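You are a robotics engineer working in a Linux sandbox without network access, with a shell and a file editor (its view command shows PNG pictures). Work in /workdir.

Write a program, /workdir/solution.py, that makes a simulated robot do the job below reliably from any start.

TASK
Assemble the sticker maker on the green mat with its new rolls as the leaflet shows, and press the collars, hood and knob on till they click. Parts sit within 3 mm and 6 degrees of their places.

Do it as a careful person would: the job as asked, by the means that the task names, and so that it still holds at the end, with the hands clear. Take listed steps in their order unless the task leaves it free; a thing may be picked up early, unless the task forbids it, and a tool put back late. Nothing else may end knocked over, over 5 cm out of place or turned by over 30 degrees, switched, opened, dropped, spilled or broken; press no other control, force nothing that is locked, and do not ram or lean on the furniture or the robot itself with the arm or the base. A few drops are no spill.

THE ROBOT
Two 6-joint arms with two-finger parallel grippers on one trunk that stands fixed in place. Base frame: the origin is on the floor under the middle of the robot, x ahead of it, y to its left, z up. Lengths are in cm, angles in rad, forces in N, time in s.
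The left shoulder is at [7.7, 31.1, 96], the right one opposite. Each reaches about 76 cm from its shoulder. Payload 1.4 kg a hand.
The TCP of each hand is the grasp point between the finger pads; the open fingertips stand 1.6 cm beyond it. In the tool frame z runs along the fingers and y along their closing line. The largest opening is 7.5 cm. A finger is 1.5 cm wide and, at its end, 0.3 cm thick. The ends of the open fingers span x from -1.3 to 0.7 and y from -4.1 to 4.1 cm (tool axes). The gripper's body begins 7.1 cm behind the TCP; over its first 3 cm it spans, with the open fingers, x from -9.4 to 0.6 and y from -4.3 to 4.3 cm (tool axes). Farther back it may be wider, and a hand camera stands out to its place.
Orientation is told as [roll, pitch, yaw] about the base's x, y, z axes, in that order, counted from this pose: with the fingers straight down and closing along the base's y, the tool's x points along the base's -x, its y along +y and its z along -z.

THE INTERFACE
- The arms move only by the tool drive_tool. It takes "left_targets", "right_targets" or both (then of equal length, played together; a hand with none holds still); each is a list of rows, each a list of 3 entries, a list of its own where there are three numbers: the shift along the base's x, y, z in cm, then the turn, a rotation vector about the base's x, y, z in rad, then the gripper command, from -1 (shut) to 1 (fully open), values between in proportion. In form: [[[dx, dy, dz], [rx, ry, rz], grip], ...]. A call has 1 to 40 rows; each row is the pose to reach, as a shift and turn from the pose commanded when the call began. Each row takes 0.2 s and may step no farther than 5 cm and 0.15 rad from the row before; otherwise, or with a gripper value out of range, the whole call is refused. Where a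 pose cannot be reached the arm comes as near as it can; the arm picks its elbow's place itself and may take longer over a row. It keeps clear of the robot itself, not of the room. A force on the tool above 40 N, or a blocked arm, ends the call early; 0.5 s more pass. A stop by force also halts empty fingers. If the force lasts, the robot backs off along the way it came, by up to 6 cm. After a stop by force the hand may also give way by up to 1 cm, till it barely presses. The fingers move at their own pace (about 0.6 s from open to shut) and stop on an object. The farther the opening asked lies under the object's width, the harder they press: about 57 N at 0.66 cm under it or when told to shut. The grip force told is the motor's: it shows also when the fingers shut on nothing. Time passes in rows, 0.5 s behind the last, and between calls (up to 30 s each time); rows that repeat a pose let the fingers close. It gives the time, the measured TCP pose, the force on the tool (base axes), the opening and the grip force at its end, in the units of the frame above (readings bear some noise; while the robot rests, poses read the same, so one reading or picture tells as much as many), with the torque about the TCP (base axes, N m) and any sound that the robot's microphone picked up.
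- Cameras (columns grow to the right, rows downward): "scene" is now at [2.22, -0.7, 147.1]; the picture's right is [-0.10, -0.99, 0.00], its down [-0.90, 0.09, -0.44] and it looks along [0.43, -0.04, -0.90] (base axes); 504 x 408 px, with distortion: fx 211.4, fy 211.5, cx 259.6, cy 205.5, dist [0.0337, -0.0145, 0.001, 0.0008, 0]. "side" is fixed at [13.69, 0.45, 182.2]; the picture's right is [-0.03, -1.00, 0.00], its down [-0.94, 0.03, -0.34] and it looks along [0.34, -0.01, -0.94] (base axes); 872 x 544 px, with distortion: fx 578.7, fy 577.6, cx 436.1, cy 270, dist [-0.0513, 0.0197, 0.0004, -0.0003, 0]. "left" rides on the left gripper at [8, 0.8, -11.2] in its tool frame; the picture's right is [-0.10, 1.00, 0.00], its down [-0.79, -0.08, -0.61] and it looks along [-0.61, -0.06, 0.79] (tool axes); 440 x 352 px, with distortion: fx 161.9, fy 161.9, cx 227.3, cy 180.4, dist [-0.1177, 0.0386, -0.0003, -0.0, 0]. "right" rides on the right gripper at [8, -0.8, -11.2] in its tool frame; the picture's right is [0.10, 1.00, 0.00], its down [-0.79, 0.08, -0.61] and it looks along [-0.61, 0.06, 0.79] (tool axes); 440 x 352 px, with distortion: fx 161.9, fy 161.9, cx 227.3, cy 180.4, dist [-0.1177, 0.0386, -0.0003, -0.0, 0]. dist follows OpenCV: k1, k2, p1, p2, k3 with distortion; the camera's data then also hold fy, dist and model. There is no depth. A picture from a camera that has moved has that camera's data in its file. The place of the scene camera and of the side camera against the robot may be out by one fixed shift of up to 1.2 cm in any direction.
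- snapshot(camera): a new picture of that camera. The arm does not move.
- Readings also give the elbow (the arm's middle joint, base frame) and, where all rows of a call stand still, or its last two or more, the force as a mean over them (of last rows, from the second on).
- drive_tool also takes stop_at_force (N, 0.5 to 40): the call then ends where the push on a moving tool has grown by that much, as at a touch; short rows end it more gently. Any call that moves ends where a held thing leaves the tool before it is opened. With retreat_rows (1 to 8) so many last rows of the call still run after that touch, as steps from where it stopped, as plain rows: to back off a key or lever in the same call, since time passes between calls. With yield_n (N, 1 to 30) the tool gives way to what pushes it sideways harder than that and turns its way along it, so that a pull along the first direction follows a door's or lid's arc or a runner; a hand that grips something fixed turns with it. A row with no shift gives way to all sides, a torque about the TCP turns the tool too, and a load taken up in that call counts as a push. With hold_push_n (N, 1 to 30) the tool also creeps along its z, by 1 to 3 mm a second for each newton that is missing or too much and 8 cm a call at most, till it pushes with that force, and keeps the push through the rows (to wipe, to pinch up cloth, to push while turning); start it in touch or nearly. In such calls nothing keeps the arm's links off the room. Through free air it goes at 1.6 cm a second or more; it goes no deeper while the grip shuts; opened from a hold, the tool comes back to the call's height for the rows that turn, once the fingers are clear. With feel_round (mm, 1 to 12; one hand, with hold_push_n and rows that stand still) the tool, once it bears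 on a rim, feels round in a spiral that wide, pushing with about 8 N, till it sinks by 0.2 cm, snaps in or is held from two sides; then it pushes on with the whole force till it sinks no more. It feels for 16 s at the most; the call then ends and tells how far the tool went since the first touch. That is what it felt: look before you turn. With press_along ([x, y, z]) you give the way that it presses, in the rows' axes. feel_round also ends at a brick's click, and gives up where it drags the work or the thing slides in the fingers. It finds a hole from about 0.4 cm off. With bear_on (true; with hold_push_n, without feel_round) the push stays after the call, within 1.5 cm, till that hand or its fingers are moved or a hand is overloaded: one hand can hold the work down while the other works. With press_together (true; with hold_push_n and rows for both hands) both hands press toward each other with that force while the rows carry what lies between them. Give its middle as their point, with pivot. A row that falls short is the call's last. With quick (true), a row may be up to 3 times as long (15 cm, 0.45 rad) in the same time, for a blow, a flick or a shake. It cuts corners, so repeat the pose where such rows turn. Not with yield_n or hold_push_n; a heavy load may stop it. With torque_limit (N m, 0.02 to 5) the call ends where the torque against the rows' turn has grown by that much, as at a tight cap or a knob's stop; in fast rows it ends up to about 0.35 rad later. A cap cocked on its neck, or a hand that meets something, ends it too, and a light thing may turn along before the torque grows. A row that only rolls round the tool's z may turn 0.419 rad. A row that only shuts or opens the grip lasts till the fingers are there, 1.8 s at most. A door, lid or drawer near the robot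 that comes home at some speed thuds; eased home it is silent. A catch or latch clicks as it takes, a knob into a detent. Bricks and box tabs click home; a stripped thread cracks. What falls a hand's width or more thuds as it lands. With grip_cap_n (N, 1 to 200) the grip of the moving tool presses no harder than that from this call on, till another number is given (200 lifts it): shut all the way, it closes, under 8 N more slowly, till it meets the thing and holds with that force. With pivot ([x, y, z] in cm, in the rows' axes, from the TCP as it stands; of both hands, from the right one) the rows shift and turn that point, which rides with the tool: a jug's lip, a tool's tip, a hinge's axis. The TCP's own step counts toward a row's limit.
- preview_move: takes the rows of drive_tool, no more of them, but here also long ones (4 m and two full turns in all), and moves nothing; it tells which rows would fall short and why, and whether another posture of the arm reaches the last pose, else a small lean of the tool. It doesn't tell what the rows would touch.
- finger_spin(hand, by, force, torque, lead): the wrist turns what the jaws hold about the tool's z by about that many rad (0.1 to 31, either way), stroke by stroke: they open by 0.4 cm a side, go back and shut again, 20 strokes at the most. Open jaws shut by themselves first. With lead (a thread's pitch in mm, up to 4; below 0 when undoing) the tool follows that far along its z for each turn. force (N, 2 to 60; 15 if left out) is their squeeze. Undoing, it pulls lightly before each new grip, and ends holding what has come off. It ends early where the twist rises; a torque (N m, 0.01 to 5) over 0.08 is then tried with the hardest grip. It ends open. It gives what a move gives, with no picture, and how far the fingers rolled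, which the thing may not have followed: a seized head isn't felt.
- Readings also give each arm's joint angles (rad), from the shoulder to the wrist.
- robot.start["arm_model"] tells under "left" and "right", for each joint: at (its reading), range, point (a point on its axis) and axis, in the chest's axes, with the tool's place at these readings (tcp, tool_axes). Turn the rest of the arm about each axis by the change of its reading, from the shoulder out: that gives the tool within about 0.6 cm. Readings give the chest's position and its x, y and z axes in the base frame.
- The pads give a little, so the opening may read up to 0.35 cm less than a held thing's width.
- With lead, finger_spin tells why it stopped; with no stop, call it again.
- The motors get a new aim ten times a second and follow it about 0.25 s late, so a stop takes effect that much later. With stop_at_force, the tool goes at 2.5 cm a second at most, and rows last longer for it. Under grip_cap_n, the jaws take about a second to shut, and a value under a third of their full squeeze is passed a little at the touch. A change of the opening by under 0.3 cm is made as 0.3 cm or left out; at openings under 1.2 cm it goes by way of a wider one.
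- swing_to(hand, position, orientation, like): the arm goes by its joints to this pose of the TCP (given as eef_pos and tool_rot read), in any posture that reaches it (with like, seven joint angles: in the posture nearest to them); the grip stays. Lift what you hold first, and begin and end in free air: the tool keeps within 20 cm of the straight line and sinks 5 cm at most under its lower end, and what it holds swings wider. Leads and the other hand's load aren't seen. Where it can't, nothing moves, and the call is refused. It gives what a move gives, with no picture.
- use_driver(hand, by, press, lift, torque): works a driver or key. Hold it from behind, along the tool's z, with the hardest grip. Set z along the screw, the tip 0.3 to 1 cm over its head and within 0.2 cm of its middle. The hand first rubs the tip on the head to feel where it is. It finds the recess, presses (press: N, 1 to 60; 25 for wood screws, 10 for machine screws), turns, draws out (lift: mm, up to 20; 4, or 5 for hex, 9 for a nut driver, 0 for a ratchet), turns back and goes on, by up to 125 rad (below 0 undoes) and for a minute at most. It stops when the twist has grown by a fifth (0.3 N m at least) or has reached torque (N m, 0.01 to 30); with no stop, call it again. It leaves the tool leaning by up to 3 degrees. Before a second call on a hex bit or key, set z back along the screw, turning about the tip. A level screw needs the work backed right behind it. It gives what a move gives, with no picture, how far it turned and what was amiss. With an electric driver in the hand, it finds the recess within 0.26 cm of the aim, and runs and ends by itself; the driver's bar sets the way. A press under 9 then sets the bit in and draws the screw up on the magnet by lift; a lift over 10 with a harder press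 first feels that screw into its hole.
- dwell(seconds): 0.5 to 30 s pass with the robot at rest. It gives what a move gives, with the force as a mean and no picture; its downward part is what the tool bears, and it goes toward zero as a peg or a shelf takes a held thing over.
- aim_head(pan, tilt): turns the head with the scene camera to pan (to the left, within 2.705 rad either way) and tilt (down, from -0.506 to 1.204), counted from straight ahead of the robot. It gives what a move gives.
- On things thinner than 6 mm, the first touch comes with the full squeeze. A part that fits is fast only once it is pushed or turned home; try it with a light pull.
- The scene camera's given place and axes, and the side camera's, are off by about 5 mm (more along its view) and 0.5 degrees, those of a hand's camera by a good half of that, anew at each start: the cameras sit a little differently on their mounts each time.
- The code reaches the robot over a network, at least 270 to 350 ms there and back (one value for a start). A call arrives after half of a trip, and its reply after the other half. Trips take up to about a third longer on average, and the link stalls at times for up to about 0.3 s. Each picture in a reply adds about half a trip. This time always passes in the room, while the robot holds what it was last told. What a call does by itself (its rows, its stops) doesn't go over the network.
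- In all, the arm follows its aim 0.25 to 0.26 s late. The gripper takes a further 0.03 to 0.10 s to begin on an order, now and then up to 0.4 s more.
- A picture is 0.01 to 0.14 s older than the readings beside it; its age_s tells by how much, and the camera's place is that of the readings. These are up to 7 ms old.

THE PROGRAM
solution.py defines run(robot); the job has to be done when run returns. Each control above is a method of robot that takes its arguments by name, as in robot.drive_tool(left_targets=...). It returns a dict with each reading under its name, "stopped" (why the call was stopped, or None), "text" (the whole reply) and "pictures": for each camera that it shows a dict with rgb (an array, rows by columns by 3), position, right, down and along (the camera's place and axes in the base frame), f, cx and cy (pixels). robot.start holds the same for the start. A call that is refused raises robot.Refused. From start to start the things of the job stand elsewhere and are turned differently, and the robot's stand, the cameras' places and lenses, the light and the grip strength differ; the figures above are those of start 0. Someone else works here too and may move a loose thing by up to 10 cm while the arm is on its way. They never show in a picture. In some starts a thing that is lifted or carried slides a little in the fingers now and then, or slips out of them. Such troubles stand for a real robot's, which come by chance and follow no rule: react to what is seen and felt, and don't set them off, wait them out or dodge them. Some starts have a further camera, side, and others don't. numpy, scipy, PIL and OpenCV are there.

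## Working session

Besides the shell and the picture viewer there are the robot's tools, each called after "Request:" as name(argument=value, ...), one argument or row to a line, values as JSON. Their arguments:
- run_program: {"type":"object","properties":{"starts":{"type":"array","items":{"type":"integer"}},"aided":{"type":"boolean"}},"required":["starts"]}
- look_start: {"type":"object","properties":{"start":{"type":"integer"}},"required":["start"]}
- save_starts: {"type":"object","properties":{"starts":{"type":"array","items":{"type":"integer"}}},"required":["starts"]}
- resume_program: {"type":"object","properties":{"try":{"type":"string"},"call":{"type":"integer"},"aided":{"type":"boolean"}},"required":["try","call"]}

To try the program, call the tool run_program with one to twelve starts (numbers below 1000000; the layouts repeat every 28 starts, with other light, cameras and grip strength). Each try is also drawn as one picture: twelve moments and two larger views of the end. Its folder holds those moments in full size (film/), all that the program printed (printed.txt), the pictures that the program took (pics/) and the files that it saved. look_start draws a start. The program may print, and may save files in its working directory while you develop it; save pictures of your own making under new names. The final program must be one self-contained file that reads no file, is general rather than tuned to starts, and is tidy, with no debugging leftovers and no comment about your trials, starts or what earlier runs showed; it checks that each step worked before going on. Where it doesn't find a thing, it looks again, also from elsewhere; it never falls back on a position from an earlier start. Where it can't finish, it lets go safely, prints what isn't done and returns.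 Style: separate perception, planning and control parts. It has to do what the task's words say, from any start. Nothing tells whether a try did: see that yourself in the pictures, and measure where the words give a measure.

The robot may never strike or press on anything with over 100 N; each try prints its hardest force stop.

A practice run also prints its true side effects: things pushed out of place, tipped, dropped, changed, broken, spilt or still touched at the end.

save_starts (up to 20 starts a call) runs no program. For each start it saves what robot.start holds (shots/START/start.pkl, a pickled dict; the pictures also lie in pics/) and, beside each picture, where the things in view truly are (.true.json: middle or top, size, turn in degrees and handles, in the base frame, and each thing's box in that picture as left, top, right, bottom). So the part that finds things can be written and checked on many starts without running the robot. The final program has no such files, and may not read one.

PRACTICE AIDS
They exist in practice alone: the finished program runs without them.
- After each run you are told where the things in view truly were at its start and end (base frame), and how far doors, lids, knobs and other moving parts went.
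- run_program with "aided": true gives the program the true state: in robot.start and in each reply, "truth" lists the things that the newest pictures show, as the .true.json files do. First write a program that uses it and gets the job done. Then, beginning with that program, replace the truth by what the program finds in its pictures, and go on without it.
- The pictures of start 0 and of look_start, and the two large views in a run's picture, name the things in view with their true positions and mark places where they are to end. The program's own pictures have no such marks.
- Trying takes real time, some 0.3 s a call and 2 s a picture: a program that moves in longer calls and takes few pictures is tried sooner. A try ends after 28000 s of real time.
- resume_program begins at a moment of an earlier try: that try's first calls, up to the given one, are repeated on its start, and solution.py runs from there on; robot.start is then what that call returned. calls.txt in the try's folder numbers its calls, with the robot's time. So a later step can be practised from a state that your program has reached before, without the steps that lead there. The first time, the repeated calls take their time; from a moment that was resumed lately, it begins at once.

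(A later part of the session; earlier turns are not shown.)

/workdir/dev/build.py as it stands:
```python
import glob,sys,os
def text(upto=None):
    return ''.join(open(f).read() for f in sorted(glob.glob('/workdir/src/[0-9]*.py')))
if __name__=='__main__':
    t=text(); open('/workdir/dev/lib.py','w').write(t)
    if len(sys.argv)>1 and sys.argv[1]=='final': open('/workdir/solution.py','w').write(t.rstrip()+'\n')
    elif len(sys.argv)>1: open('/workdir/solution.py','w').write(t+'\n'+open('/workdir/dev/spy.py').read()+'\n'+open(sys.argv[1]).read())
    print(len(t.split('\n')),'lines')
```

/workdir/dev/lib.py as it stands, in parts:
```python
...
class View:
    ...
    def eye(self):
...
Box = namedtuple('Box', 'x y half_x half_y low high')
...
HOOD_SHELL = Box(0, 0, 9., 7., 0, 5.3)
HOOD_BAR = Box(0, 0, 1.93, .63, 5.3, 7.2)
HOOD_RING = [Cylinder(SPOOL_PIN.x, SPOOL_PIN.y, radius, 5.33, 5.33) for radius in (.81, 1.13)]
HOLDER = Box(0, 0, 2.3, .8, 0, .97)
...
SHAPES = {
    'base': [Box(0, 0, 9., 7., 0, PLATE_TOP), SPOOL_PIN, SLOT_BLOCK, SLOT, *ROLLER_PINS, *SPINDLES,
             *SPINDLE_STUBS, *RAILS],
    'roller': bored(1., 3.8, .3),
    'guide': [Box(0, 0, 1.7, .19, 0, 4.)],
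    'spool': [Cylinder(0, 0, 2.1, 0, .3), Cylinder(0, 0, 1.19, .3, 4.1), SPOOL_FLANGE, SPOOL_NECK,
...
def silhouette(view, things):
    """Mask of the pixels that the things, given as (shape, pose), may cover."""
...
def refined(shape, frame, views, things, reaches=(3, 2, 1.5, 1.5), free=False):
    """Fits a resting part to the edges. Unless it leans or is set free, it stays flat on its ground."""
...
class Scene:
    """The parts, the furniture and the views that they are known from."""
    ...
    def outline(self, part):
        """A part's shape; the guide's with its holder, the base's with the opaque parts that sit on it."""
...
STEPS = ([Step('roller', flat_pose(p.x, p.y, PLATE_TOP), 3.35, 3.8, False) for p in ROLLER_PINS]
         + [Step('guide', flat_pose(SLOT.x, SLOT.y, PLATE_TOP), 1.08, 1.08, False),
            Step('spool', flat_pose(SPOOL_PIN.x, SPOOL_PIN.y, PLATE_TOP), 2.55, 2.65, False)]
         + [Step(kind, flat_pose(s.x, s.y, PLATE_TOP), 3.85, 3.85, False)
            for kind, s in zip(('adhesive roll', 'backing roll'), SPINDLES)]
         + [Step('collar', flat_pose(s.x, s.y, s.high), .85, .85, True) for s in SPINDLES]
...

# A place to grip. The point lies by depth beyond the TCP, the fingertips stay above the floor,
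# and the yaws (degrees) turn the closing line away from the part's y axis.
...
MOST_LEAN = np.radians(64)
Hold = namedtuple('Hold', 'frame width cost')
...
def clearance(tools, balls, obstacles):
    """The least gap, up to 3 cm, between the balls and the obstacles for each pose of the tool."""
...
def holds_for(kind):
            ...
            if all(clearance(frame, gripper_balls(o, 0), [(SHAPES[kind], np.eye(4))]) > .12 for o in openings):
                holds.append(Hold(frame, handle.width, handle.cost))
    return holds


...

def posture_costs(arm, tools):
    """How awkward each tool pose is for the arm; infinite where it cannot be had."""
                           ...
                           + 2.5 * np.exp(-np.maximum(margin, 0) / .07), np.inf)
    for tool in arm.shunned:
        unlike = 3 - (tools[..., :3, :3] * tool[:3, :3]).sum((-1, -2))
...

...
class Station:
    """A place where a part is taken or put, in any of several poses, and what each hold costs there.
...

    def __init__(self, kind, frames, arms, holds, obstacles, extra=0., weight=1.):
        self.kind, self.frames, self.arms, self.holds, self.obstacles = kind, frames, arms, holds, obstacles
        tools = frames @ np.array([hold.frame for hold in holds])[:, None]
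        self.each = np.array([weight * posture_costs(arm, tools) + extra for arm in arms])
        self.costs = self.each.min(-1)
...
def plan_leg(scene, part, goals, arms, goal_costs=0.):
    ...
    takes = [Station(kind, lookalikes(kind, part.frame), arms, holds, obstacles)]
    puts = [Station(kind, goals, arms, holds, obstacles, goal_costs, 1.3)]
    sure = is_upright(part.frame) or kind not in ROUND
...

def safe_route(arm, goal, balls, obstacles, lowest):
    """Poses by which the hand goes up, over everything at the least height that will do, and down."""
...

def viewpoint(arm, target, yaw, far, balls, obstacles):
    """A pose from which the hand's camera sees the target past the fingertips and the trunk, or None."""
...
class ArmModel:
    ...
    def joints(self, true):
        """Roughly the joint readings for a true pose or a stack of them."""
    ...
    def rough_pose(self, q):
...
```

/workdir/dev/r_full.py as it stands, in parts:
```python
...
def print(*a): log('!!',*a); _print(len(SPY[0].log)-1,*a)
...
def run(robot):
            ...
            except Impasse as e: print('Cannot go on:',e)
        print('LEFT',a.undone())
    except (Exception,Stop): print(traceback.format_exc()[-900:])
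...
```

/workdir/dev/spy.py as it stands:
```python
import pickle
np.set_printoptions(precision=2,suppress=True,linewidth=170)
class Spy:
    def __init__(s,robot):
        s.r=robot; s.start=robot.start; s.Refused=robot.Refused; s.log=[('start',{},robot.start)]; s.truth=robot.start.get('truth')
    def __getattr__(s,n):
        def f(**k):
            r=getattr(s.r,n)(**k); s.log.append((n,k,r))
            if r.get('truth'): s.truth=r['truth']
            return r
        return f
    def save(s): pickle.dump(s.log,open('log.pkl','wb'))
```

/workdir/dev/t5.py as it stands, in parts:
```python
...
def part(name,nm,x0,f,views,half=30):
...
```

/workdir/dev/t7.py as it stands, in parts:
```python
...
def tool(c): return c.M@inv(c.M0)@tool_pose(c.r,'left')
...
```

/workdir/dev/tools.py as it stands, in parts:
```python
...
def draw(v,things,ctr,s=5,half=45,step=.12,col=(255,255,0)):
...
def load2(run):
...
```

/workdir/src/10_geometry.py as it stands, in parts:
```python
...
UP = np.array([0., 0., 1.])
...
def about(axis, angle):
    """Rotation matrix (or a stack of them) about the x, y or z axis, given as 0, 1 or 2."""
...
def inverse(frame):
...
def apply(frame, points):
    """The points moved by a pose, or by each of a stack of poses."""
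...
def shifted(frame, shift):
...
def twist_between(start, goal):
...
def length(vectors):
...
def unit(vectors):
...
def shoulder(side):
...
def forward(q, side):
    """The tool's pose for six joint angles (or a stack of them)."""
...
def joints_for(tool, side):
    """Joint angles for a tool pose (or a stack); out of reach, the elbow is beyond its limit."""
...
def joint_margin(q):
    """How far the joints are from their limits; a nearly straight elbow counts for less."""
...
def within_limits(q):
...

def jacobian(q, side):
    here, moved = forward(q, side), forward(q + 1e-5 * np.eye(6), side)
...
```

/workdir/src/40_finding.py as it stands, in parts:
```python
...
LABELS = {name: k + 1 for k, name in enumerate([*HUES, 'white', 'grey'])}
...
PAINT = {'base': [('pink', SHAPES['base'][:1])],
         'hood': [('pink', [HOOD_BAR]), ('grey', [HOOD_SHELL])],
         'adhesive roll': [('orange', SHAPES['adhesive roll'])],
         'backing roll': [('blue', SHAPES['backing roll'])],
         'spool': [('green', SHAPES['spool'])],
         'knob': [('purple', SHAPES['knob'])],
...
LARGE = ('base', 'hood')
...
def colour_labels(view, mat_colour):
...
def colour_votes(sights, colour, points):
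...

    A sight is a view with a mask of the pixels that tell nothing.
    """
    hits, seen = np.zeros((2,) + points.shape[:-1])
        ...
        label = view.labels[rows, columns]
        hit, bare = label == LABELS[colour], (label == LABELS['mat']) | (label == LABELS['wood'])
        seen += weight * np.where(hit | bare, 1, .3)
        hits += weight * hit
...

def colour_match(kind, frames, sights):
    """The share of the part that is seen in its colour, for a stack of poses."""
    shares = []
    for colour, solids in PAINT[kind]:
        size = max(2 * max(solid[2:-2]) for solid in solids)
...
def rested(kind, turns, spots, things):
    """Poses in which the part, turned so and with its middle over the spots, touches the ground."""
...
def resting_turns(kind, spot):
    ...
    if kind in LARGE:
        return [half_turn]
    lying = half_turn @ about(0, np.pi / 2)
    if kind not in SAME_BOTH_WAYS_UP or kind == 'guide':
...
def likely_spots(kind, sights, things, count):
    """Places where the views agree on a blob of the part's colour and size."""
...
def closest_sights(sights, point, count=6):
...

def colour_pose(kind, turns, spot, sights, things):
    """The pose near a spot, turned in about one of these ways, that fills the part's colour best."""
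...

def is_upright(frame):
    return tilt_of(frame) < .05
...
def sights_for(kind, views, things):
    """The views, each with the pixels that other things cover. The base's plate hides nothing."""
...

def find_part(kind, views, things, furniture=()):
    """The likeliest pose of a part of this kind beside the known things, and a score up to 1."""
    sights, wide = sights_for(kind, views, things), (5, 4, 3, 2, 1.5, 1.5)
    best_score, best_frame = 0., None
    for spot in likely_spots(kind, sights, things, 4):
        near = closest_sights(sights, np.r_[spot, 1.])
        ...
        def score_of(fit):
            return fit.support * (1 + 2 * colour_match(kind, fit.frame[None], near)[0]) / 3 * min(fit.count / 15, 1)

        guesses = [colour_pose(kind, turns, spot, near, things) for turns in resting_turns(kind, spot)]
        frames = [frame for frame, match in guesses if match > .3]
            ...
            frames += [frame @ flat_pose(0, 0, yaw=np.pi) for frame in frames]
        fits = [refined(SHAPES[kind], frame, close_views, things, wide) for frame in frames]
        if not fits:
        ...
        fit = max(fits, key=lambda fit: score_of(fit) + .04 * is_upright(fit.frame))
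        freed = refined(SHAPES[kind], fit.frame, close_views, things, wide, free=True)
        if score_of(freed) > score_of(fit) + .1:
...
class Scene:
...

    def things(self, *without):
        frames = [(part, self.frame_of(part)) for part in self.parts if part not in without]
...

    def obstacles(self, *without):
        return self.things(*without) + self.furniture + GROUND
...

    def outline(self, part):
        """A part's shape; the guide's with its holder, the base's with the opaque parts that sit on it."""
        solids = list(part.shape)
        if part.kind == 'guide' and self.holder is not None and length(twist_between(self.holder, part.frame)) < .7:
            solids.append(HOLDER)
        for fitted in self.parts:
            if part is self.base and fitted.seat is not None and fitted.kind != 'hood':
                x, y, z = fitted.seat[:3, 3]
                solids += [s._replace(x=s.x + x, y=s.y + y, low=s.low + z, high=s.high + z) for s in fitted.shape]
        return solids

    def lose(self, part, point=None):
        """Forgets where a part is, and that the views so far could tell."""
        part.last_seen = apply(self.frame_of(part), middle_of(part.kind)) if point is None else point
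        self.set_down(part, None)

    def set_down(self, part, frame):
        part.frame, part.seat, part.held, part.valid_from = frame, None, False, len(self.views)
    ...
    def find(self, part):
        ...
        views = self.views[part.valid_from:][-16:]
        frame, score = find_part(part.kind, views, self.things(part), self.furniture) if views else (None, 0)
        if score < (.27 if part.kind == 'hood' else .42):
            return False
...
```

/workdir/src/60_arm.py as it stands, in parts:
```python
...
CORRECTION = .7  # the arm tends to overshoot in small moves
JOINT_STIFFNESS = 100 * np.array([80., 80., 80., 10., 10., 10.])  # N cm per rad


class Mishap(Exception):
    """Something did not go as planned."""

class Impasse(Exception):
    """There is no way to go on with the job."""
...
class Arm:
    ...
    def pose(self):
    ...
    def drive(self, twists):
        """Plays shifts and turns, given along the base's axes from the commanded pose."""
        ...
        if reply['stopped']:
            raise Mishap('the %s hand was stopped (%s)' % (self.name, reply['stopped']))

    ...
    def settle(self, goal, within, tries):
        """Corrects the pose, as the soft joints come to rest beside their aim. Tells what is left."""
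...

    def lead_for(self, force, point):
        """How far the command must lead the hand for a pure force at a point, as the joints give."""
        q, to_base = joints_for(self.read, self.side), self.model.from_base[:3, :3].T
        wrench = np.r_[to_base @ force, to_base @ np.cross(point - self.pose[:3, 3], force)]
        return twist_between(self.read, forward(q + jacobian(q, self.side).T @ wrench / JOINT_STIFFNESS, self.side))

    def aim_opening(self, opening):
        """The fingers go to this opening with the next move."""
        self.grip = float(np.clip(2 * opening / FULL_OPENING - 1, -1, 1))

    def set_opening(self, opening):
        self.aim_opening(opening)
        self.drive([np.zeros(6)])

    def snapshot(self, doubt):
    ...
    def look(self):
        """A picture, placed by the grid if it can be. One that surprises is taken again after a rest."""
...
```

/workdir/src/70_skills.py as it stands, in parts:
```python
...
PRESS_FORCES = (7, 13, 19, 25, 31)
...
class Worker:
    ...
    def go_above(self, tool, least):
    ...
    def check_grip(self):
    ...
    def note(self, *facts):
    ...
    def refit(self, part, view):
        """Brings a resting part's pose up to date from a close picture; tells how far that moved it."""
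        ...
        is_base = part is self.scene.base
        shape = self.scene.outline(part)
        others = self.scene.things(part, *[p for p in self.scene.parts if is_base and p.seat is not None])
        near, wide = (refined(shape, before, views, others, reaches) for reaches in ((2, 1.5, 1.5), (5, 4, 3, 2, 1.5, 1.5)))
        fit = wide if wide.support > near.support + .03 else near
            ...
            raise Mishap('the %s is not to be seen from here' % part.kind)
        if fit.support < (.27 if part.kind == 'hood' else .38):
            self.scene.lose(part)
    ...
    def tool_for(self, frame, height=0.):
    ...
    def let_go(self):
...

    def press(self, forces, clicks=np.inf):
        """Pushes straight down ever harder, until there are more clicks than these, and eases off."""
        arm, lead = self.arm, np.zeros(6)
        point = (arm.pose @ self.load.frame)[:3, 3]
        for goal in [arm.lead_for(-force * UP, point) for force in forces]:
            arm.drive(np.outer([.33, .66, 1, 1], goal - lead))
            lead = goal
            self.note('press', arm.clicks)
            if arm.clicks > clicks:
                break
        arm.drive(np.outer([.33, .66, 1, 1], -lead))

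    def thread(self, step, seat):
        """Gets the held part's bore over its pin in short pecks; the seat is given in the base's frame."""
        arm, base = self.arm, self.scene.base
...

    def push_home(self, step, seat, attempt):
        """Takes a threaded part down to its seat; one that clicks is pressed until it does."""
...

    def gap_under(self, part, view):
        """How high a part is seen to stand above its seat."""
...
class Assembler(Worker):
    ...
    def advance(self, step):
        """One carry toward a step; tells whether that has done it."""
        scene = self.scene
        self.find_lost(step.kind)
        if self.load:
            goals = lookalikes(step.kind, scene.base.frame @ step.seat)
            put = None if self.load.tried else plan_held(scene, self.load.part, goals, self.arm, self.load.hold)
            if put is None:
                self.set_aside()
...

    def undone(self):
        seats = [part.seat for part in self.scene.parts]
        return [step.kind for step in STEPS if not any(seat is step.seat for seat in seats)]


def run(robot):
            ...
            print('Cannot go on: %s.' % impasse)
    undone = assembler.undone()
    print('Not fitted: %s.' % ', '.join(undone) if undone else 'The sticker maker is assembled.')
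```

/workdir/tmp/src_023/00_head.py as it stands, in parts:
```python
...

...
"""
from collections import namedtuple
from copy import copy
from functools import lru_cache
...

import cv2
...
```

```bash
cd /workdir; cp -r src tmp/src_pre24; python - <<'EOF'
import re
def sub(f,a,b,n=1):
    t=open(f).read(); assert t.count(a)>=1,(f,a); assert n!=1 or t.count(a)==1,(f,a,t.count(a)); open(f,'w').write(t.replace(a,b))
# ---- arm: push with slant, stops allowed
sub('src/60_arm.py','''JOINT_STIFFNESS = 100 * np.array([80., 80., 80., 10., 10., 10.])  # N cm per rad
''','''JOINT_STIFFNESS = 100 * np.array([80., 80., 80., 10., 10., 10.])  # N cm per rad
MOST_LEAD = .18  # a joint that lags farther behind its aim counts as blocked
''')
sub('src/60_arm.py','''class Impasse(Exception):''','''class Stopped(Mishap):
    """A move was ended early by a force or a blocked arm."""


class Impasse(Exception):''')
sub('src/60_arm.py',"raise Mishap('the %s hand was stopped (%s)'","raise Stopped('the %s hand was stopped (%s)'")
t=open('src/60_arm.py').read()
a=t.index('    def lead_for('); b=t.index('    def aim_opening')
t=t[:a]+'''    def lead_for(self, force, point):
        """How far the command must lead the hand to push down at a point, as the joints give.

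        Where the wrist would give too far, the push slants a little along the hand.
        """
        q, to_base = joints_for(self.read, self.side), self.model.from_base[:3, :3].T
        jac = jacobian(q, self.side).T
        give = (jac[:, :3] + np.cross(jac[:, 3:], to_base @ (point - self.pose[:3, 3]))) / JOINT_STIFFNESS[:, None]
        lead = -force * give[:, 2]
        sideways = np.linalg.lstsq(give[3:5, :2], (np.clip(lead, -MOST_LEAD, MOST_LEAD) - lead)[3:5], rcond=None)[0]
        lead += give[:, :2] @ unit(sideways) * min(length(sideways), .3 * force)
        return twist_between(self.read, forward(q + lead * min(MOST_LEAD / abs(lead).max(), 1), self.side))

'''+t[b:]
open('src/60_arm.py','w').write(t)
# ---- skills
t=open('src/70_skills.py').read()
a=t.index('    def press('); b=t.index('    def thread(')
t=t[:a]+'''    def press(self, forces, clicks=np.inf):
        """Pushes down ever harder, until there are more clicks than these, and eases off."""
        arm, lead = self.arm, np.zeros(6)
        point = (arm.pose @ self.load.frame)[:3, 3]
        with suppress(Stopped):  # a stop ends the push by itself
            for goal in [arm.lead_for(force, point) for force in forces]:
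                arm.drive(np.outer([.33, .66, 1, 1], goal - lead))
                lead = goal
                self.note('press', arm.clicks)
                if arm.clicks > clicks:
                    break
            arm.drive(np.outer([.33, .66, 1, 1], -lead))

'''+t[b:]
a=t.index('    def push_home('); b=t.index('    def gap_under(')
t=t[:a]+'''    def lower_onto(self, step, seat):
        for height in np.linspace(self.offset_from(seat)[1], 0, int(step.entry / 1.3) + 2)[1:]:
            self.sink_to(seat, height)
        self.note('lowered', twist_between(seat, self.arm.pose @ self.load.frame))

    def leave_on(self, step):
        self.load.part.seat, self.load.part.held = step.seat, False
        self.let_go()

    def click_home(self, step, seat):
        """Presses a threaded part until its click is heard; tells whether it was."""
        clicks = self.arm.clicks
        for _ in range(3):
            self.lower_onto(step, seat)
            self.press(PRESS_FORCES, clicks)
            self.note('pressed', twist_between(seat, self.arm.pose @ self.load.frame))
            if self.arm.clicks > clicks:
                self.leave_on(step)
                return True
            self.look()
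        return False

    def slide_home(self, step, seat):
        """Takes a threaded part down and lets go; tells whether it is seen to sit."""
        arm, load = self.arm, self.load
        for force in (3, 7, 11):
            self.lower_onto(step, seat)
            if self.offset_from(seat)[1] > .15:
                self.press([force])
            self.note('pressed', twist_between(seat, self.arm.pose @ self.load.frame))
            self.leave_on(step)
            gap = self.gap_under(load.part, self.look())
            if gap < .25:
                return True
            arm.settle(shifted(seat, gap * UP) @ inverse(load.frame), .12, 4)
            arm.set_opening(0)
            self.load, load.part.seat, load.part.held = load, None, True
            self.check_grip()
        return False

    def fit(self, step, seat):
        """Puts the held part on its seat, which is given in the base's frame."""
        base = self.scene.base
        self.go_above(self.tool_for(base.frame @ seat), step.clear + 1.5)
        if self.refit(base, self.look()) > 1:
            raise Mishap('the base has shifted')
        self.load.tried = True
        self.thread(step, seat)
        if not (self.click_home if step.clicks else self.slide_home)(step, base.frame @ seat):
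            raise Mishap('the %s does not go home' % step.kind)

'''+t[b:]
open('src/70_skills.py','w').write(t)
sub('src/00_head.py','from copy import copy','from contextlib import suppress\nfrom copy import copy')
sub('src/70_skills.py','''        scene = self.scene
        self.find_lost(step.kind)
        if self.load:
            goals''','''        scene = self.scene
        if scene.fitted(step):
            return True
        self.find_lost(step.kind)
        if self.load:
            goals''')
sub('src/70_skills.py','''
    def undone(self):
        seats = [part.seat for part in self.scene.parts]
        return [step.kind for step in STEPS if not any(seat is step.seat for seat in seats)]
''','')
sub('src/70_skills.py','undone = assembler.undone()','undone = [step.kind for step in STEPS if not assembler.scene.fitted(step)]')
sub('src/40_finding.py','''    def things(self, *without):''','''    def fitted(self, step):
        return any(part.seat is step.seat for part in self.parts)

    def things(self, *without):''')
sub('dev/r_full.py','a.undone()','[st.kind for st in STEPS if not a.scene.fitted(st)]')
EOF
cd dev; python build.py r_full.py; grep -h "refit base" ../runs/023_*/log.txt | awk '{print $(NF-1)}' | sort | uniq -c | head -50 | tr '\n' ' '; for r in 0 1 2 5 8 10; do echo; echo $r; awk '/LEG knob/{f=1} f&&/refit base/' ../runs/023_start$r/log.txt | head -4; done
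```

```text
2053 lines
      1 0.09       1 0.21       1 0.34       1 0.41       1 0.44       2 0.45       1 0.46       2 0.47       1 0.48       1 0.50       1 0.51       1 0.52       1 0.53       1 0.54       1 0.55       2 0.56       1 0.57       5 0.58       3 0.59       8 0.60       7 0.61       9 0.62      15 0.63      16 0.64      21 0.65      18 0.66       6 0.67      17 0.68      12 0.69      13 0.70      12 0.71       5 0.72       1 0.73       4 0.74       2 0.75       1 0.76       1 0.77       1 0.78       1 0.81       1 0.82       1 n489       1 n709 
0

1
 389    refit base [-0.0 -0.0 -0.0 | -0.0 0.0 -0.0] 0.58 n917  
 392    refit base [-0.1 -0.1 0.0 | -0.0 0.0 0.1] 0.57 n861  

2
 372    refit base [0.1 0.2 -0.0 | -0.0 -0.0 -0.1] 0.50 n856  
 375    refit base [-0.0 -0.0 -0.0 | -0.0 -0.0 -0.0] 0.52 n830  

5
 529    refit base [-0.2 -0.3 0.0 | -0.0 -0.0 -0.1] 0.48 n810  
 531    refit base [-0.0 0.0 -0.0 | -0.0 -0.0 -0.0] 0.51 n781  

8
 351    refit base [1.1 1.6 0.0 | -0.0 0.0 -0.2] 0.46 n662  
 353    refit base [0.1 -0.1 0.0 | 0.0 -0.0 -0.0] 0.47 n644  

10
 435    refit base [-0.1 -0.2 -0.0 | 0.0 0.0 0.3] 0.34 n797  
```

```bash
cd /workdir/dev; cat > t44.py <<'EOF'
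from tools import *
def scene_from(v):
    sc=Scene()
    for p,(k,f) in zip(sc.parts,v.things):
        p.frame=f
    b=sc.base.frame
    for st in STEPS:
        for p in sc.parts:
            if p.kind==st.kind and p.frame is not None and p.seat is None and b is not None and length((b@st.seat)[:3,3]-p.frame[:3,3])<.01: p.seat=st.seat; p.frame=None; break
    return sc
if __name__=='__main__':
  for run,calls in (('023_start1',(389,)),('023_start2',(372,)),('023_start5',(529,)),('023_start8',(351,353)),('023_start10',(435,))):
    mat,V,log=load2(run)
    for c in calls:
        v=V[c]; sc=scene_from(v)
        op=[s for s in SHAPES[v.load[0]]]; v.blocked|=silhouette(v,[(op,v.frame@inverse(v.mount)@v.load[1])])
        if sc.base.frame is None: print('lost'); continue
        sh=sc.outline(sc.base); up=lambda s:s._replace(low=s.low+1,high=s.high+1)
        top=Box(0,0,9.,7.,6.3,6.3)
        alts={'now':sh,'+hood':sh+[top,up(HOOD_BAR)]+[up(r) for r in HOOD_RING],'hoodonly':[sh[0],top,up(HOOD_BAR)]+[up(r) for r in HOOD_RING]}
        for n,s in alts.items():
            o=''
            for d in ([0,0,0],[1.5,0,0],[0,2,0],[-3,1,0],[2,-5,0]):
                f=refined(s,shifted(sc.base.frame,d),[v],[],(5,4,3,2,1.5,1.5)); o+=' %.2f(%.1f)'%(f.support,length(f.frame[:3,3]-sc.base.frame[:3,3])*10)
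            print(run,c,n,o,'n%d'%f.count)
EOF
python t44.py; python - <<'EOF'
import sys; sys.path.insert(0,'/workdir/dev')
from t44 import *
ims=[]
for run,c in (('023_start8',351),('023_start10',435)):
    mat,V,log=load2(run); v=V[c]; sc=scene_from(v)
    ims.append(draw(v,[],apply(sc.base.frame,[0,0,3.]),3,90)); ims.append(draw(v,[(sc.outline(sc.base),sc.base.frame),(SHAPES['hood'],sc.base.frame@STEPS[8].seat)],apply(sc.base.frame,[0,0,3.]),3,90,.3))
cv2.imwrite('/workdir/tmp/a.png',np.vstack([np.hstack(ims[:2]),np.hstack(ims[2:])]))
EOF
```

```text
023_start1 389 now  0.58(0.0) 0.19(14.1) 0.28(18.6) 0.21(30.5) 0.14(53.3) n822
023_start1 389 +hood  0.56(0.2) 0.21(12.6) 0.28(18.2) 0.20(30.1) 0.16(53.8) n985
023_start1 389 hoodonly  0.55(1.0) 0.37(11.9) 0.32(21.2) 0.26(29.6) 0.15(52.7) n362
023_start2 372 now  0.50(0.2) 0.21(13.7) 0.19(23.0) 0.17(28.2) 0.08(57.3) n785
023_start2 372 +hood  0.52(0.2) 0.21(13.1) 0.20(22.7) 0.11(29.9) 0.11(52.7) n937
023_start2 372 hoodonly  0.55(0.3) 0.39(12.6) 0.34(15.0) 0.13(28.1) 0.16(51.0) n327
023_start5 529 now  0.48(0.4) 0.15(15.6) 0.16(18.3) 0.11(31.1) 0.14(55.6) n702
023_start5 529 +hood  0.51(0.3) 0.17(14.0) 0.17(16.4) 0.12(31.8) 0.16(52.1) n806
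023_start5 529 hoodonly  0.48(0.4) 0.21(12.1) 0.23(16.1) 0.13(34.6) 0.17(53.5) n300
023_start8 351 now  0.46(2.0) 0.14(15.5) 0.12(20.5) 0.14(31.9) 0.11(53.7) n882
023_start8 351 +hood  0.50(2.1) 0.15(14.4) 0.13(19.5) 0.14(32.0) 0.11(54.3) n1003
023_start8 351 hoodonly  0.51(2.4) 0.22(13.3) 0.18(19.5) 0.17(31.2) 0.13(54.5) n375
023_start8 353 now  0.47(0.1) 0.11(13.6) 0.11(19.9) 0.11(32.0) 0.12(56.5) n799
023_start8 353 +hood  0.49(0.2) 0.14(14.2) 0.12(20.0) 0.11(32.1) 0.14(56.8) n917
023_start8 353 hoodonly  0.50(0.7) 0.22(14.2) 0.18(17.9) 0.12(30.4) 0.13(55.6) n338
023_start10 435 now  0.34(0.2) 0.14(15.0) 0.16(20.2) 0.12(31.6) 0.12(55.1) n729
023_start10 435 +hood  0.37(0.2) 0.15(13.2) 0.17(20.1) 0.11(32.2) 0.12(55.2) n847
023_start10 435 hoodonly  0.37(0.2) 0.24(12.8) 0.22(20.3) 0.11(31.8) 0.15(56.5) n306
```

View /workdir/tmp/a.png

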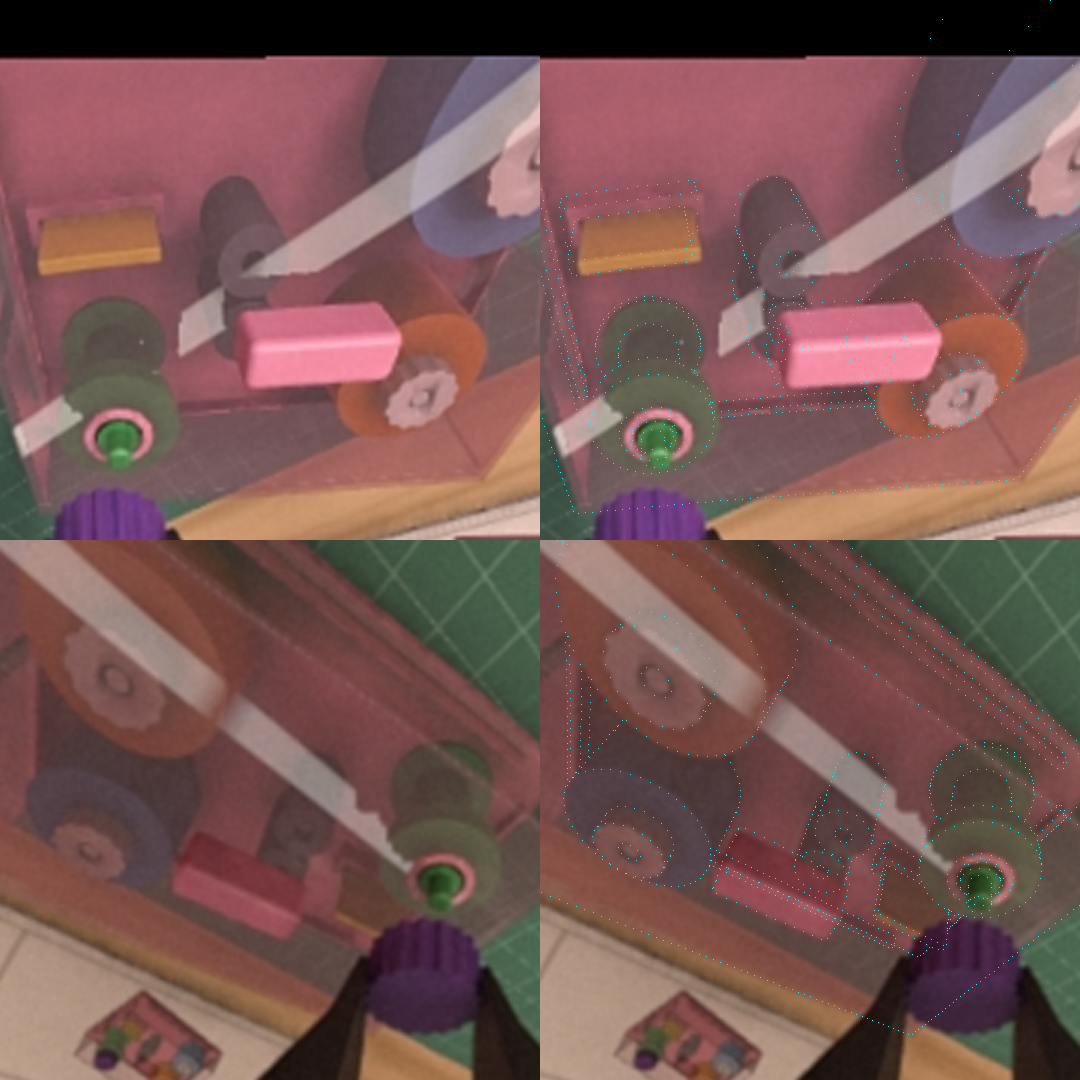

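```bash
cd /workdir; cat > dev/ed.py <<'EOF'
def sub(f,a,b,n=1):
    f='/workdir/src/'+f; t=open(f).read(); assert t.count(a)>=1,(f,a); assert n!=1 or t.count(a)==1,(f,a,t.count(a)); open(f,'w').write(t.replace(a,b))
def span(f,a,b,new):
    f='/workdir/src/'+f; t=open(f).read(); i=t.index(a); j=t.index(b,i+1) if b else len(t); open(f,'w').write(t[:i]+new+t[j:])
EOF
cd dev; python - <<'EOF'
from ed import *
span('40_finding.py','    def outline(self','    def lose(','''    def outline(self, part):
        """A part's shape; the guide's with its holder, the base's with the parts that sit on it."""
        solids = list(part.shape)
        if part.kind == 'guide' and part.frame is not None and self.holder is not None:
            solids += [HOLDER] * bool(length(twist_between(self.holder, part.frame)) < .7)
        for fitted in self.parts:
            if part is self.base and fitted.seat is not None:
                x, y, z = fitted.seat[:3, 3]
                shape = [s._replace(low=s.high) if s is HOOD_SHELL else s for s in fitted.shape]
                solids += [s._replace(x=s.x + x, y=s.y + y, low=s.low + z, high=s.high + z) for s in shape]
        return solids

    def faint(self, part):
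        """Whether most edges of a part are those of the clear hood, or are seen through it."""
        return part.kind == 'hood' or part is self.base and any(p.kind == 'hood' and p.seat is not None for p in self.parts)

''')
sub('40_finding.py','def find_part(kind, views, things, furniture=()):','def find_part(kind, shape, views, things, furniture):')
sub('40_finding.py','fits = [refined(SHAPES[kind], frame, close_views','fits = [refined(shape, frame, close_views')
sub('40_finding.py','freed = refined(SHAPES[kind], fit.frame','freed = refined(shape, fit.frame')
sub('40_finding.py','''        frame, score = find_part(part.kind, views, self.things(part), self.furniture) if views else (None, 0)
        if score < (.27 if part.kind == 'hood' else .42):''','''        if not views:
            return False
        frame, score = find_part(part.kind, self.outline(part), views, self.beside(part), self.furniture)
        if score < (.27 if self.faint(part) else .42):''')
sub('40_finding.py','''    def obstacles(self, *without):''','''    def beside(self, part):
        """The things other than a part and what sits on it."""
        return self.things(part, *[p for p in self.parts if part is self.base and p.seat is not None])

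    def obstacles(self, *without):''')
sub('70_skills.py','''        shape = self.scene.outline(part)
        others = self.scene.things(part, *[p for p in self.scene.parts if is_base and p.seat is not None])
''','''        shape, others = self.scene.outline(part), self.scene.beside(part)
''')
sub('70_skills.py',"if fit.support < (.27 if part.kind == 'hood' else .38):","if fit.support < (.27 if self.scene.faint(part) else .38) * (1 if view.on_grid else .7):")
EOF
python build.py r_full.py; cat > t45.py <<'EOF'
from t44 import *
for run,c0,calls in (('023_start10',435,(436,470)),('023_start10',435,(436,520)),('023_start8',351,(340,370)),('023_start5',529,(515,560)),('023_start8',285,(270,300)),('023_start5',473,(440,480))):
    mat,V,log=load2(run); sc=scene_from(V[min(V,key=lambda c:abs(c-c0))]); b=sc.base.frame; sc.base.frame=None
    views=[]
    for c in V:
        v=V[c]
        if calls[0]<=c<=calls[1] and v.on_grid:
            if v.load: v.blocked|=silhouette(v,[([s for s in SHAPES[v.load[0]] if s is not HOOD_SHELL],v.frame@inverse(v.mount)@v.load[1])])
            v.labels=colour_labels(v,v.mat_colour); views.append(v)
    t=time.time(); f,s=find_part('base',sc.outline(sc.base),views[-16:],sc.beside(sc.base),[])
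    sights=sights_for('base',views[-16:],sc.beside(sc.base))
    print(run,len(views),s,None if f is None else twist_between(b,f),'match',colour_match('base',b[None],closest_sights(sights,b[:3,3])),likely_spots('base',sights,sc.beside(sc.base),4)-b[:2,3],'%.0fs'%(time.time()-t))
EOF
python t45.py
```

```text
2063 lines
023_start10 12 0.3269769086427656 [ 0.01  0.04 -0.01  0.   -0.    0.01] match [0.66] [[-2.28  0.19]] 3s
023_start10 34 0.1469637981211688 [ 0.53  0.43 -0.01  0.   -0.   -0.09] match [0.66] [[3.32 1.79]] 2s
023_start8 7 0.20251378841436687 [-3.16 -0.28 -0.02  0.    0.   -1.57] match [0.69] [[ -3.33  -2.23]
 [-23.73 -53.83]] 3s
023_start5 8 0.41154207186817154 [-0.01 -0.05 -0.02 -0.   -0.    0.  ] match [0.73] [[  0.86  -2.05]
 [-23.94 -24.45]] 3s
023_start8 9 0.1713804374589679 [-1.57  0.99 -0.02  0.    0.    0.04] match [0.77] [[-4.3  -0.81]] 2s
023_start5 9 0.5865984560520484 [ 0.01 -0.   -0.01 -0.   -0.   -0.  ] match [0.75] [[  0.87   1.95]
 [-23.93 -21.25]] 3s
```

```bash
cd /workdir/dev; ls ../runs | tr '\n' ' '; grep -H "no longer\|not where it was\|has shifted\|been moved\|slipped\|has slid" ../runs/02[0-3]_*/log.txt | sed 's/..\/runs\///; s/\/log.txt//' | cut -c1-90
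```

```text
003_start1 004_start1 005_start1 005_start18 006_start1 007_start1 008_start1 009_start1 010_start1 010_start9 011_start0 011_start12 011_start13 011_start14 011_start15 011_start17 011_start18 011_start20 011_start25 011_start27 011_start4 011_start5 012_start1 013_start1 014_start1 015_start1 016_start1 016_start2 017_start11 017_start7 018_start11 018_start7 019_start11 019_start7 020_start11 020_start2 020_start7 021_start11 021_start14 021_start7 021_start8 022_start0 022_start1 022_start2 022_start3 022_start5 022_start6 022_start7 022_start8 023_start0 023_start1 023_start10 023_start2 023_start3 023_start5 023_start6 023_start8 021_start11:  98 !! The guide has slid in the fingers.
021_start11: 102 !! The guide has slid in the fingers.
021_start11: 261 !! The collar has slid in the fingers.
021_start11: 312 !! The collar has slid in the fingers.
021_start11: 338 !! The collar has slid in the fingers.
021_start11: 343 !! The collar has slid in the fingers.
021_start11: 362 !! The collar has slid in the fingers.
021_start11: 384 !! The collar has slid in the fingers.
021_start14: 114 !! The guide has slid in the fingers.
021_start14: 117 !! The guide has slid in the fingers.
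021_start14: 122 !! The guide has slid in the fingers.
021_start14: 134 !! Note: the guide slipped out of the fingers.
021_start7: 120 !! The guide has slid in the fingers.
021_start7: 132 !! Note: the guide slipped out of the fingers.
021_start8: 125 !! The guide has slid in the fingers.
021_start8: 128 !! The guide has slid in the fingers.
021_start8: 139 !! Note: the guide is not where it was.
022_start1:  68 !! The roller is no longer where it was.
022_start1:  68 !! Note: the roller has been moved.
022_start1: 302 !! The collar is no longer where it was.
022_start1: 302 !! Note: the collar has been moved.
022_start1: 410 !! The knob is no longer where it was.
022_start1: 410 !! Note: the knob has been moved.
022_start1: 427 !! The knob is no longer where it was.
022_start1: 427 !! Note: the knob has been moved.
022_start1: 444 !! Note: the knob is not where it was.
022_start1: 461 !! The knob is no longer where it was.
022_start1: 461 !! Note: the knob has been moved.
022_start1: 478 !! The knob is no longer where it was.
022_start1: 478 !! Note: the knob has been moved.
022_start1: 495 !! The knob is no longer where it was.
022_start1: 495 !! Note: the knob has been moved.
022_start1: 512 !! The knob is no longer where it was.
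022_start1: 512 !! Note: the knob has been moved.
022_start2: 178 !! Note: the adhesive roll slipped out of the fingers.
022_start2: 259 !! The collar is no longer where it was.
022_start2: 259 !! Note: the collar has been moved.
022_start2: 274 !! The collar is no longer where it was.
022_start2: 274 !! Note: the collar has been moved.
022_start2: 317 !! The collar is no longer where it was.
022_start2: 317 !! Note: the collar has been moved.
022_start2: 331 !! The collar is no longer where it was.
022_start2: 331 !! Note: the collar has been moved.
022_start2: 346 !! The collar is no longer where it was.
022_start2: 346 !! Note: the collar has been moved.
022_start2: 360 !! The collar is no longer where it was.
022_start2: 360 !! Note: the collar has been moved.
022_start2: 376 !! The collar is no longer where it was.
022_start2: 376 !! Note: the collar has been moved.
022_start2: 393 !! The collar is no longer where it was.
022_start2: 393 !! Note: the collar has been moved.
022_start2: 407 !! The collar is no longer where it was.
022_start2: 407 !! Note: the collar has been moved.
022_start2: 422 !! The collar is no longer where it was.
022_start2: 422 !! Note: the collar has been moved.
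022_start2: 436 !! The collar is no longer where it was.
022_start2: 436 !! Note: the collar has been moved.
022_start2: 452 !! The collar is no longer where it was.
022_start2: 452 !! Note: the collar has been moved.
022_start2: 466 !! The collar is no longer where it was.
022_start2: 466 !! Note: the collar has been moved.
022_start2: 480 !! The collar is no longer where it was.
022_start2: 480 !! Note: the collar has been moved.
022_start2: 497 !! The collar is no longer where it was.
022_start2: 497 !! Note: the collar has been moved.
022_start2: 511 !! The collar is no longer where it was.
022_start2: 511 !! Note: the collar has been moved.
022_start3: 208 !! The adhesive roll is no longer where it was.
022_start3: 208 !! Note: the adhesive roll has been moved.
022_start3: 228 !! Note: the base is not where it was.
022_start3: 442 !! The collar is no longer where it was.
022_start3: 442 !! Note: the collar has been moved.
022_start3: 546 !! The collar is no longer where it was.
022_start3: 546 !! Note: the collar has been moved.
022_start3: 560 !! The collar is no longer where it was.
022_start3: 560 !! Note: the collar has been moved.
022_start3: 574 !! The collar is no longer where it was.
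022_start3: 574 !! Note: the collar has been moved.
022_start3: 588 !! The collar is no longer where it was.
022_start3: 588 !! Note: the collar has been moved.
022_start3: 602 !! The collar is no longer where it was.
022_start3: 602 !! Note: the collar has been moved.
022_start3: 616 !! The collar is no longer where it was.
022_start3: 616 !! Note: the collar has been moved.
022_start3: 630 !! The collar is no longer where it was.
022_start3: 630 !! Note: the collar has been moved.
022_start3: 644 !! The collar is no longer where it was.
022_start3: 644 !! Note: the collar has been moved.
022_start3: 658 !! The collar is no longer where it was.
022_start3: 658 !! Note: the collar has been moved.
022_start3: 672 !! The collar is no longer where it was.
022_start3: 672 !! Note: the collar has been moved.
022_start3: 686 !! The collar is no longer where it was.
022_start3: 686 !! Note: the collar has been moved.
022_start3: 701 !! The collar is no longer where it was.
022_start3: 701 !! Note: the collar has been moved.
022_start5: 389 !! Note: the guide is not where it was.
022_start6: 271 !! The guide is no longer where it was.
022_start6: 271 !! Note: the guide has been moved.
022_start7: 209 !! The collar is no longer where it was.
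022_start7: 262 !! The collar is no longer where it was.
022_start7: 262 !! Note: the collar has been moved.
022_start7: 278 !! The collar is no longer where it was.
022_start7: 278 !! Note: the collar has been moved.
022_start7: 292 !! The collar is no longer where it was.
022_start7: 292 !! Note: the collar has been moved.
022_start7: 360 !! The hood is no longer where it was.
022_start7: 360 !! Note: the hood has been moved.
022_start8: 309 !! Note: the base is not where it was.
022_start8: 364 !! Note: the hood slipped out of the fingers.
023_start0: 428 !! The collar is no longer where it was.
023_start0: 428 !! Note: the collar has been moved.
023_start0: 505 !! Note: the hood is not where it was.
023_start0: 523 !! Note: the hood is not where it was.
023_start0: 542 !! Note: the hood is not where it was.
023_start0: 615 !! Note: the hood is not where it was.
023_start0: 792 !! The base is no longer where it was.
023_start10:  34 !! The base is no longer where it was.
023_start10:  34 !! Note: the base has been moved.
023_start10: 382 !! The hood has slid in the fingers.
023_start10: 435 !! Note: the base is not where it was.
023_start3: 585 !! Note: the base is not where it was.
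023_start3: 723 !! The hood is no longer where it was.
023_start5: 225 !! The adhesive roll is no longer where it was.
023_start5: 225 !! Note: the adhesive roll has been moved.
023_start6: 379 !! The backing roll has slid in the fingers.
023_start6: 530 !! The collar is no longer where it was.
023_start6: 566 !! Note: the base is not where it was.
023_start8:  82 !! The roller is no longer where it was.
023_start8:  82 !! Note: the roller has been moved.
```

```bash
cd /workdir/dev; python - <<'EOF'
from ed import *
sub('40_finding.py','''    A sight is a view with a mask of the pixels that tell nothing.
''','''    A sight is a view with a mask of the pixels that tell nothing. With no colour given, any but
    the ground's will do.
''')
sub('40_finding.py','''        hit, bare = label == LABELS[colour], (label == LABELS['mat']) | (label == LABELS['wood'])
''','''        bare = (label == LABELS['mat']) | (label == LABELS['wood'])
        hit = label == LABELS[colour] if colour else ~bare
''')
sub('40_finding.py','''def colour_match(kind, frames, sights):
    """The share of the part that is seen in its colour, for a stack of poses."""
    shares = []
    for colour, solids in PAINT[kind]:''','''def colour_match(paint, frames, sights):
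    """The share of a part that is seen in the colours of its paint, for a stack of poses."""
    shares = []
    for colour, solids in paint:''')
sub('40_finding.py','''        return [half_turn]
    lying''','''        return [np.r_[half_turn, about(2, np.pi) @ half_turn]]
    lying''')
span('40_finding.py','def colour_pose(','def is_upright','''def colour_pose(kind, paint, turns, spot, sights, things):
    """The pose near a spot, turned in about one of these ways, that fills the part's colour best."""
    spots = np.tile(spot, (len(turns), 1))
    moves = np.mgrid[-1:2, -1:2, -1:2].reshape(3, -1).T[np.argsort(np.arange(27) != 13)]
    for step, keep in [(2., 8), (1.3, 6)] * (kind in LARGE) + [(.8, 4), (.7, 3), (.5, 2), (.3, 2), (.2, 1), (.1, 1)]:
        tried_turns = (about(2, moves[:, 2] * min(step, .8) * .15) @ turns[:, None]).reshape(-1, 3, 3)
        tried_spots = (spots[:, None] + moves[:, :2] * step).reshape(-1, 2)
        frames = rested(kind, tried_turns, tried_spots, things)
        match = colour_match(paint, frames, sights).reshape(len(turns), -1)
        kept = np.argsort(-match.max(1))[:keep]
        best = kept * len(moves) + match.argmax(1)[kept]
        turns, spots = tried_turns[best], tried_spots[best]
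    return frames[best[0]], match.max()


''')
sub('40_finding.py','''    best_score, best_frame = 0., None
''','''    paint = PAINT[kind] + [(None, shape)] * 3 * (kind == 'base' and len(shape) > len(SHAPES[kind]))
    best_score, best_frame = 0., None
''')
sub('40_finding.py','colour_match(kind, fit.frame[None], near)','colour_match(paint, fit.frame[None], near)')
sub('40_finding.py','colour_pose(kind, turns, spot, near, things) for','colour_pose(kind, paint, turns, spot, near, things) for')
EOF
python build.py r_full.py; sed -i "s/colour_match('base',b/colour_match([(None,sc.outline(sc.base))],b/" t45.py; python t45.py
```

```text
2066 lines
023_start10 12 0.3942380290989498 [ 0.01  0.04 -0.01  0.   -0.    0.01] match [0.97] [[-2.28  0.19]] 6s
023_start10 34 0.4247961594488716 [ 0.04  0.06 -0.    0.   -0.    0.01] match [0.97] [[3.32 1.79]] 6s
023_start8 7 0.22399929821466427 [-3.04 -0.35 -0.02  0.    0.   -1.57] match [0.95] [[ -3.33  -2.23]
 [-23.73 -53.83]] 10s
023_start5 8 0.4733956132704717 [-0.01 -0.05 -0.02 -0.   -0.    0.  ] match [0.98] [[  0.86  -2.05]
 [-23.94 -24.45]] 11s
023_start8 9 0.587352465572876 [-0.01 -0.01 -0.01 -0.    0.   -0.  ] match [0.94] [[-4.3  -0.81]] 5s
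023_start5 9 0.6599250609584923 [ 0.01 -0.   -0.01 -0.   -0.   -0.  ] match [0.96] [[  0.87   1.95]
 [-23.93 -21.25]] 10s
```

```bash
cd /workdir/dev; python - <<'EOF'
from ed import *
span('50_planning.py','def posture_costs(','    for tool in arm.shunned','''def posture_costs(arm, tools, pressing):
    """How awkward each tool pose is for the arm; infinite where it cannot be had.

    A stretched arm is unsteady, and a wrist that stands far beside the fingers cannot press hard.
    """
    lean, slant = np.arccos(np.clip(-tools[..., 2, 2], -1, 1)), abs(tools[..., 2, 1])
    costs = np.full(lean.shape, np.inf)
    sane = (lean < MOST_LEAN) & (slant < .37)
    q = arm.model.joints(tools[sane])
    margin = np.minimum(arm.model.margin(tools[sane]), arm.model.margin(shifted(tools[sane], 5 * UP)) + .03)
    strain = 2.5 * np.exp(-np.maximum(margin, 0) / .07) + 20 * np.maximum(.8 - q[:, 2], 0) ** 2
    if pressing:
        strain += .8 * np.maximum(wrist_lever(q, arm.side) - 6, 0)
    costs[sane] = np.where(margin > .025, 1.5 * lean[sane] ** 2 + 12 * slant[sane] ** 2 + .1 * q[:, 5] ** 2 + strain, np.inf)
''')
sub('10_geometry.py','''def jacobian(q, side):''','''def wrist_lever(q, side):
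    """The longer of the levers that an upright force at the TCP has on the wrist's two hinges."""
    heights = forward(q[..., None, :] + .01 * np.eye(6)[[0, 3, 4]], side)[..., 2, 3]
    return abs(heights - heights[..., :1]).max(-1) / .01


def jacobian(q, side):''')
sub('50_planning.py','''obstacles, extra=0., weight=1.):''','''obstacles, extra=0., weight=1., pressing=False):''')
sub('50_planning.py','''weight * posture_costs(arm, tools) + extra''','''weight * posture_costs(arm, tools, pressing) + extra''')
sub('50_planning.py','''    puts = [Station(kind, goals, arms, holds, obstacles, goal_costs, 1.3)]''','''    puts = [Station(kind, goals, arms, holds, obstacles, goal_costs, 1.3, kind in CLICKING)]''')
sub('50_planning.py','''# A place to grip.''','''CLICKING = {step.kind for step in STEPS if step.clicks}

# A place to grip.''')
sub('50_planning.py','''                holds.append(Hold(frame, handle.width, handle.cost))''','''                holds.append(Hold(frame, handle.width, handle.cost + 12 * max(pitch - .67, 0) * (kind in LARGE)))''')
span('50_planning.py','def safe_route(','def viewpoint(','''def lifted(arm, tool, level):
    """The pose raised to a level, and moved along the arm's reach as far as its joints need."""
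    inward = unit((apply(arm.model.from_base, shoulder(arm.side)) - tool[:3, 3]) * [1, 1, 0])
    rise = max(level - tool[2, 3], 0)
    ways = np.array(sorted(range(-6, 16), key=abs)) * min(rise / 6, 1)
    tools = shifted(tool, rise * UP + np.outer(ways, inward))
    return tools[np.argmax(np.minimum(arm.model.margin(tools), .12))]


def safe_route(arm, goal, balls, obstacles, lowest):
    """Poses by which the hand goes up, over everything at the least height that will do, and down."""
    best, start = None, arm.pose
    spare = np.maximum(1.8 - clearance(np.array([start, goal]), balls, obstacles), 0)
    for level in lowest + np.arange(0, 20, 1.5):
        route = np.array([start, lifted(arm, start, level), lifted(arm, goal, level), goal])
        exact = arm.model.joints(route)
        q, offsets = within_limits(exact), route[:, :3, 3] - arm.model.rough_pose(exact)[:, :3, 3]
        offsets *= (joint_margin(exact) > 0)[:, None]
        room = min(clearance(shifted(arm.model.rough_pose(np.linspace(*q[k:k + 2], count)),
                                     np.linspace(*offsets[k:k + 2], count)), balls, obstacles).min() + more
                   for k, count, more in ((0, 5, spare[0] + .2), (1, 30, 0), (2, 5, spare[1] + .2)))
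        if best is None or room > best[0]:
            best = room, route[1:]
        if room > 1.8:
            break
    return best[1]


''')
EOF
python build.py r_full.py; sed -n '/def rough_pose/,/^$/p' lib.py; time python t17.py
```

```text
2092 lines
    def rough_pose(self, q):
        offset = pose(rotation(self.state[19:22]), self.state[16:19])
        return offset @ self.from_base @ forward(q + self.state[:6], self.side)

{'roller': 120, 'guide': 160, 'spool': 45, 'adhesive roll': 40, 'backing roll': 40, 'collar': 40, 'hood': 36, 'knob': 80, 'base': 361}
0: rol 7 rol 14 gui 9 spo 8 adh 5 bac 5 col 8 col 10 hoo 15 kno 18  11s
1: rol 5 rol 5 gui 5 spo 5 adh 4 bac 9 col 4 col 4 hoo 5 kno 9  7s
2: rol 5 rol 5 gui 5 spo 5 adh 9 bac 4 col 5 col 5 hoo 4 kno 4  4s
3: rol 5 rol 6 gui 5 spo 5 adh 6 bac 6 col 8 col 15 hoo 11 kno 5  7s
4: rol 6 rol 13 gui 5 [spool FAIL] adh 12 bac 5 col 6 col 5 hoo 5 kno 5  9s
5: rol 12 rol 12 gui 7 spo 5 adh 4 bac 5 col 5 col 5 hoo 10 kno 5  17s
6: rol 5 rol 6 gui 5 spo 5 adh 12 bac 6 col 10 col 8 hoo 14 kno 5  4s
7: rol 5 rol 6 gui 5 spo 4 adh 5 bac 4 col 5 col 5 hoo 5 kno 5  2s
8: rol 5 rol 5 gui 5 spo 5 adh 5 bac 5 col 8 col 5 hoo 11 kno 5  2s
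9: rol 6 rol 6 gui 6 spo 6 adh 5 bac 5 col 7 col 5 hoo 14 [knob FAIL]  6s
10: rol 6 rol 7 gui 6 spo 5 adh 7 bac 10 col 5 col 12 hoo 7 kno 5  10s
11: rol 5 rol 5 gui 5 spo 4 adh 4 bac 4 col 4 col 4 hoo 5 kno 5  4s
12: rol 5 rol 5 gui 5 spo 5 adh 4 bac 4 col 5 col 4 hoo 4 kno 9  11s
13: rol 5 rol 6 gui 6 spo 5 adh 9 bac 5 col 8 col 12 hoo 5 kno 10  10s
14: rol 4 rol 6 gui 5 spo 4 adh 5 bac 5 col 5 col 5 hoo 4 kno 5  2s
15: rol 5 rol 18 gui 5 spo 5 adh 10 bac 11 col 5 col 9 hoo 5 kno 5  27s
16: rol 6 rol 7 gui 5 spo 4 adh 5 bac 11 col 5 col 5 hoo 4 kno 5  2s
17: rol 5 rol 13 gui 5 spo 16 adh 4 bac 5 col 5 col 11 hoo 7 kno 4  16s
18: rol 5 rol 6 gui 5 spo 15 adh 5 bac 4 col 5 [collar FAIL] hoo 8 kno 11  8s
19: rol 7 rol 8 gui 9 spo 6 adh 11 bac 7 col 8 col 10 hoo 11 kno 14  8s
20: rol 5 rol 6 gui 5 spo 4 adh 4 bac 5 col 5 col 16 hoo 5 kno 5  15s
21: rol 6 rol 6 gui 6 spo 6 adh 5 bac 5 col 5 col 5 hoo 11 kno 10  5s
22: rol 5 rol 5 gui 5 spo 6 adh 6 bac 6 col 5 col 7 hoo 5 kno 5  4s
23: rol 5 rol 6 gui 5 spo 6 adh 5 bac 5 col 5 col 10 hoo 5 kno 5  9s
24: rol 5 rol 5 gui 5 spo 5 adh 4 bac 8 col 5 col 5 hoo 5 kno 5  5s
25: rol 7 rol 19 gui 8 spo 6 adh 7 bac 7 col 8 col 15 hoo 24 kno 12  11s
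26: rol 5 rol 12 gui 5 spo 4 adh 5 bac 10 col 5 col 5 hoo 5 kno 5  9s
27: rol 5 rol 6 gui 7 spo 5 adh 9 bac 4 col 5 col 5 hoo 6 kno 10  5s
real	1m58.504s
user	3m45.041s
sys	0m1.678s
```

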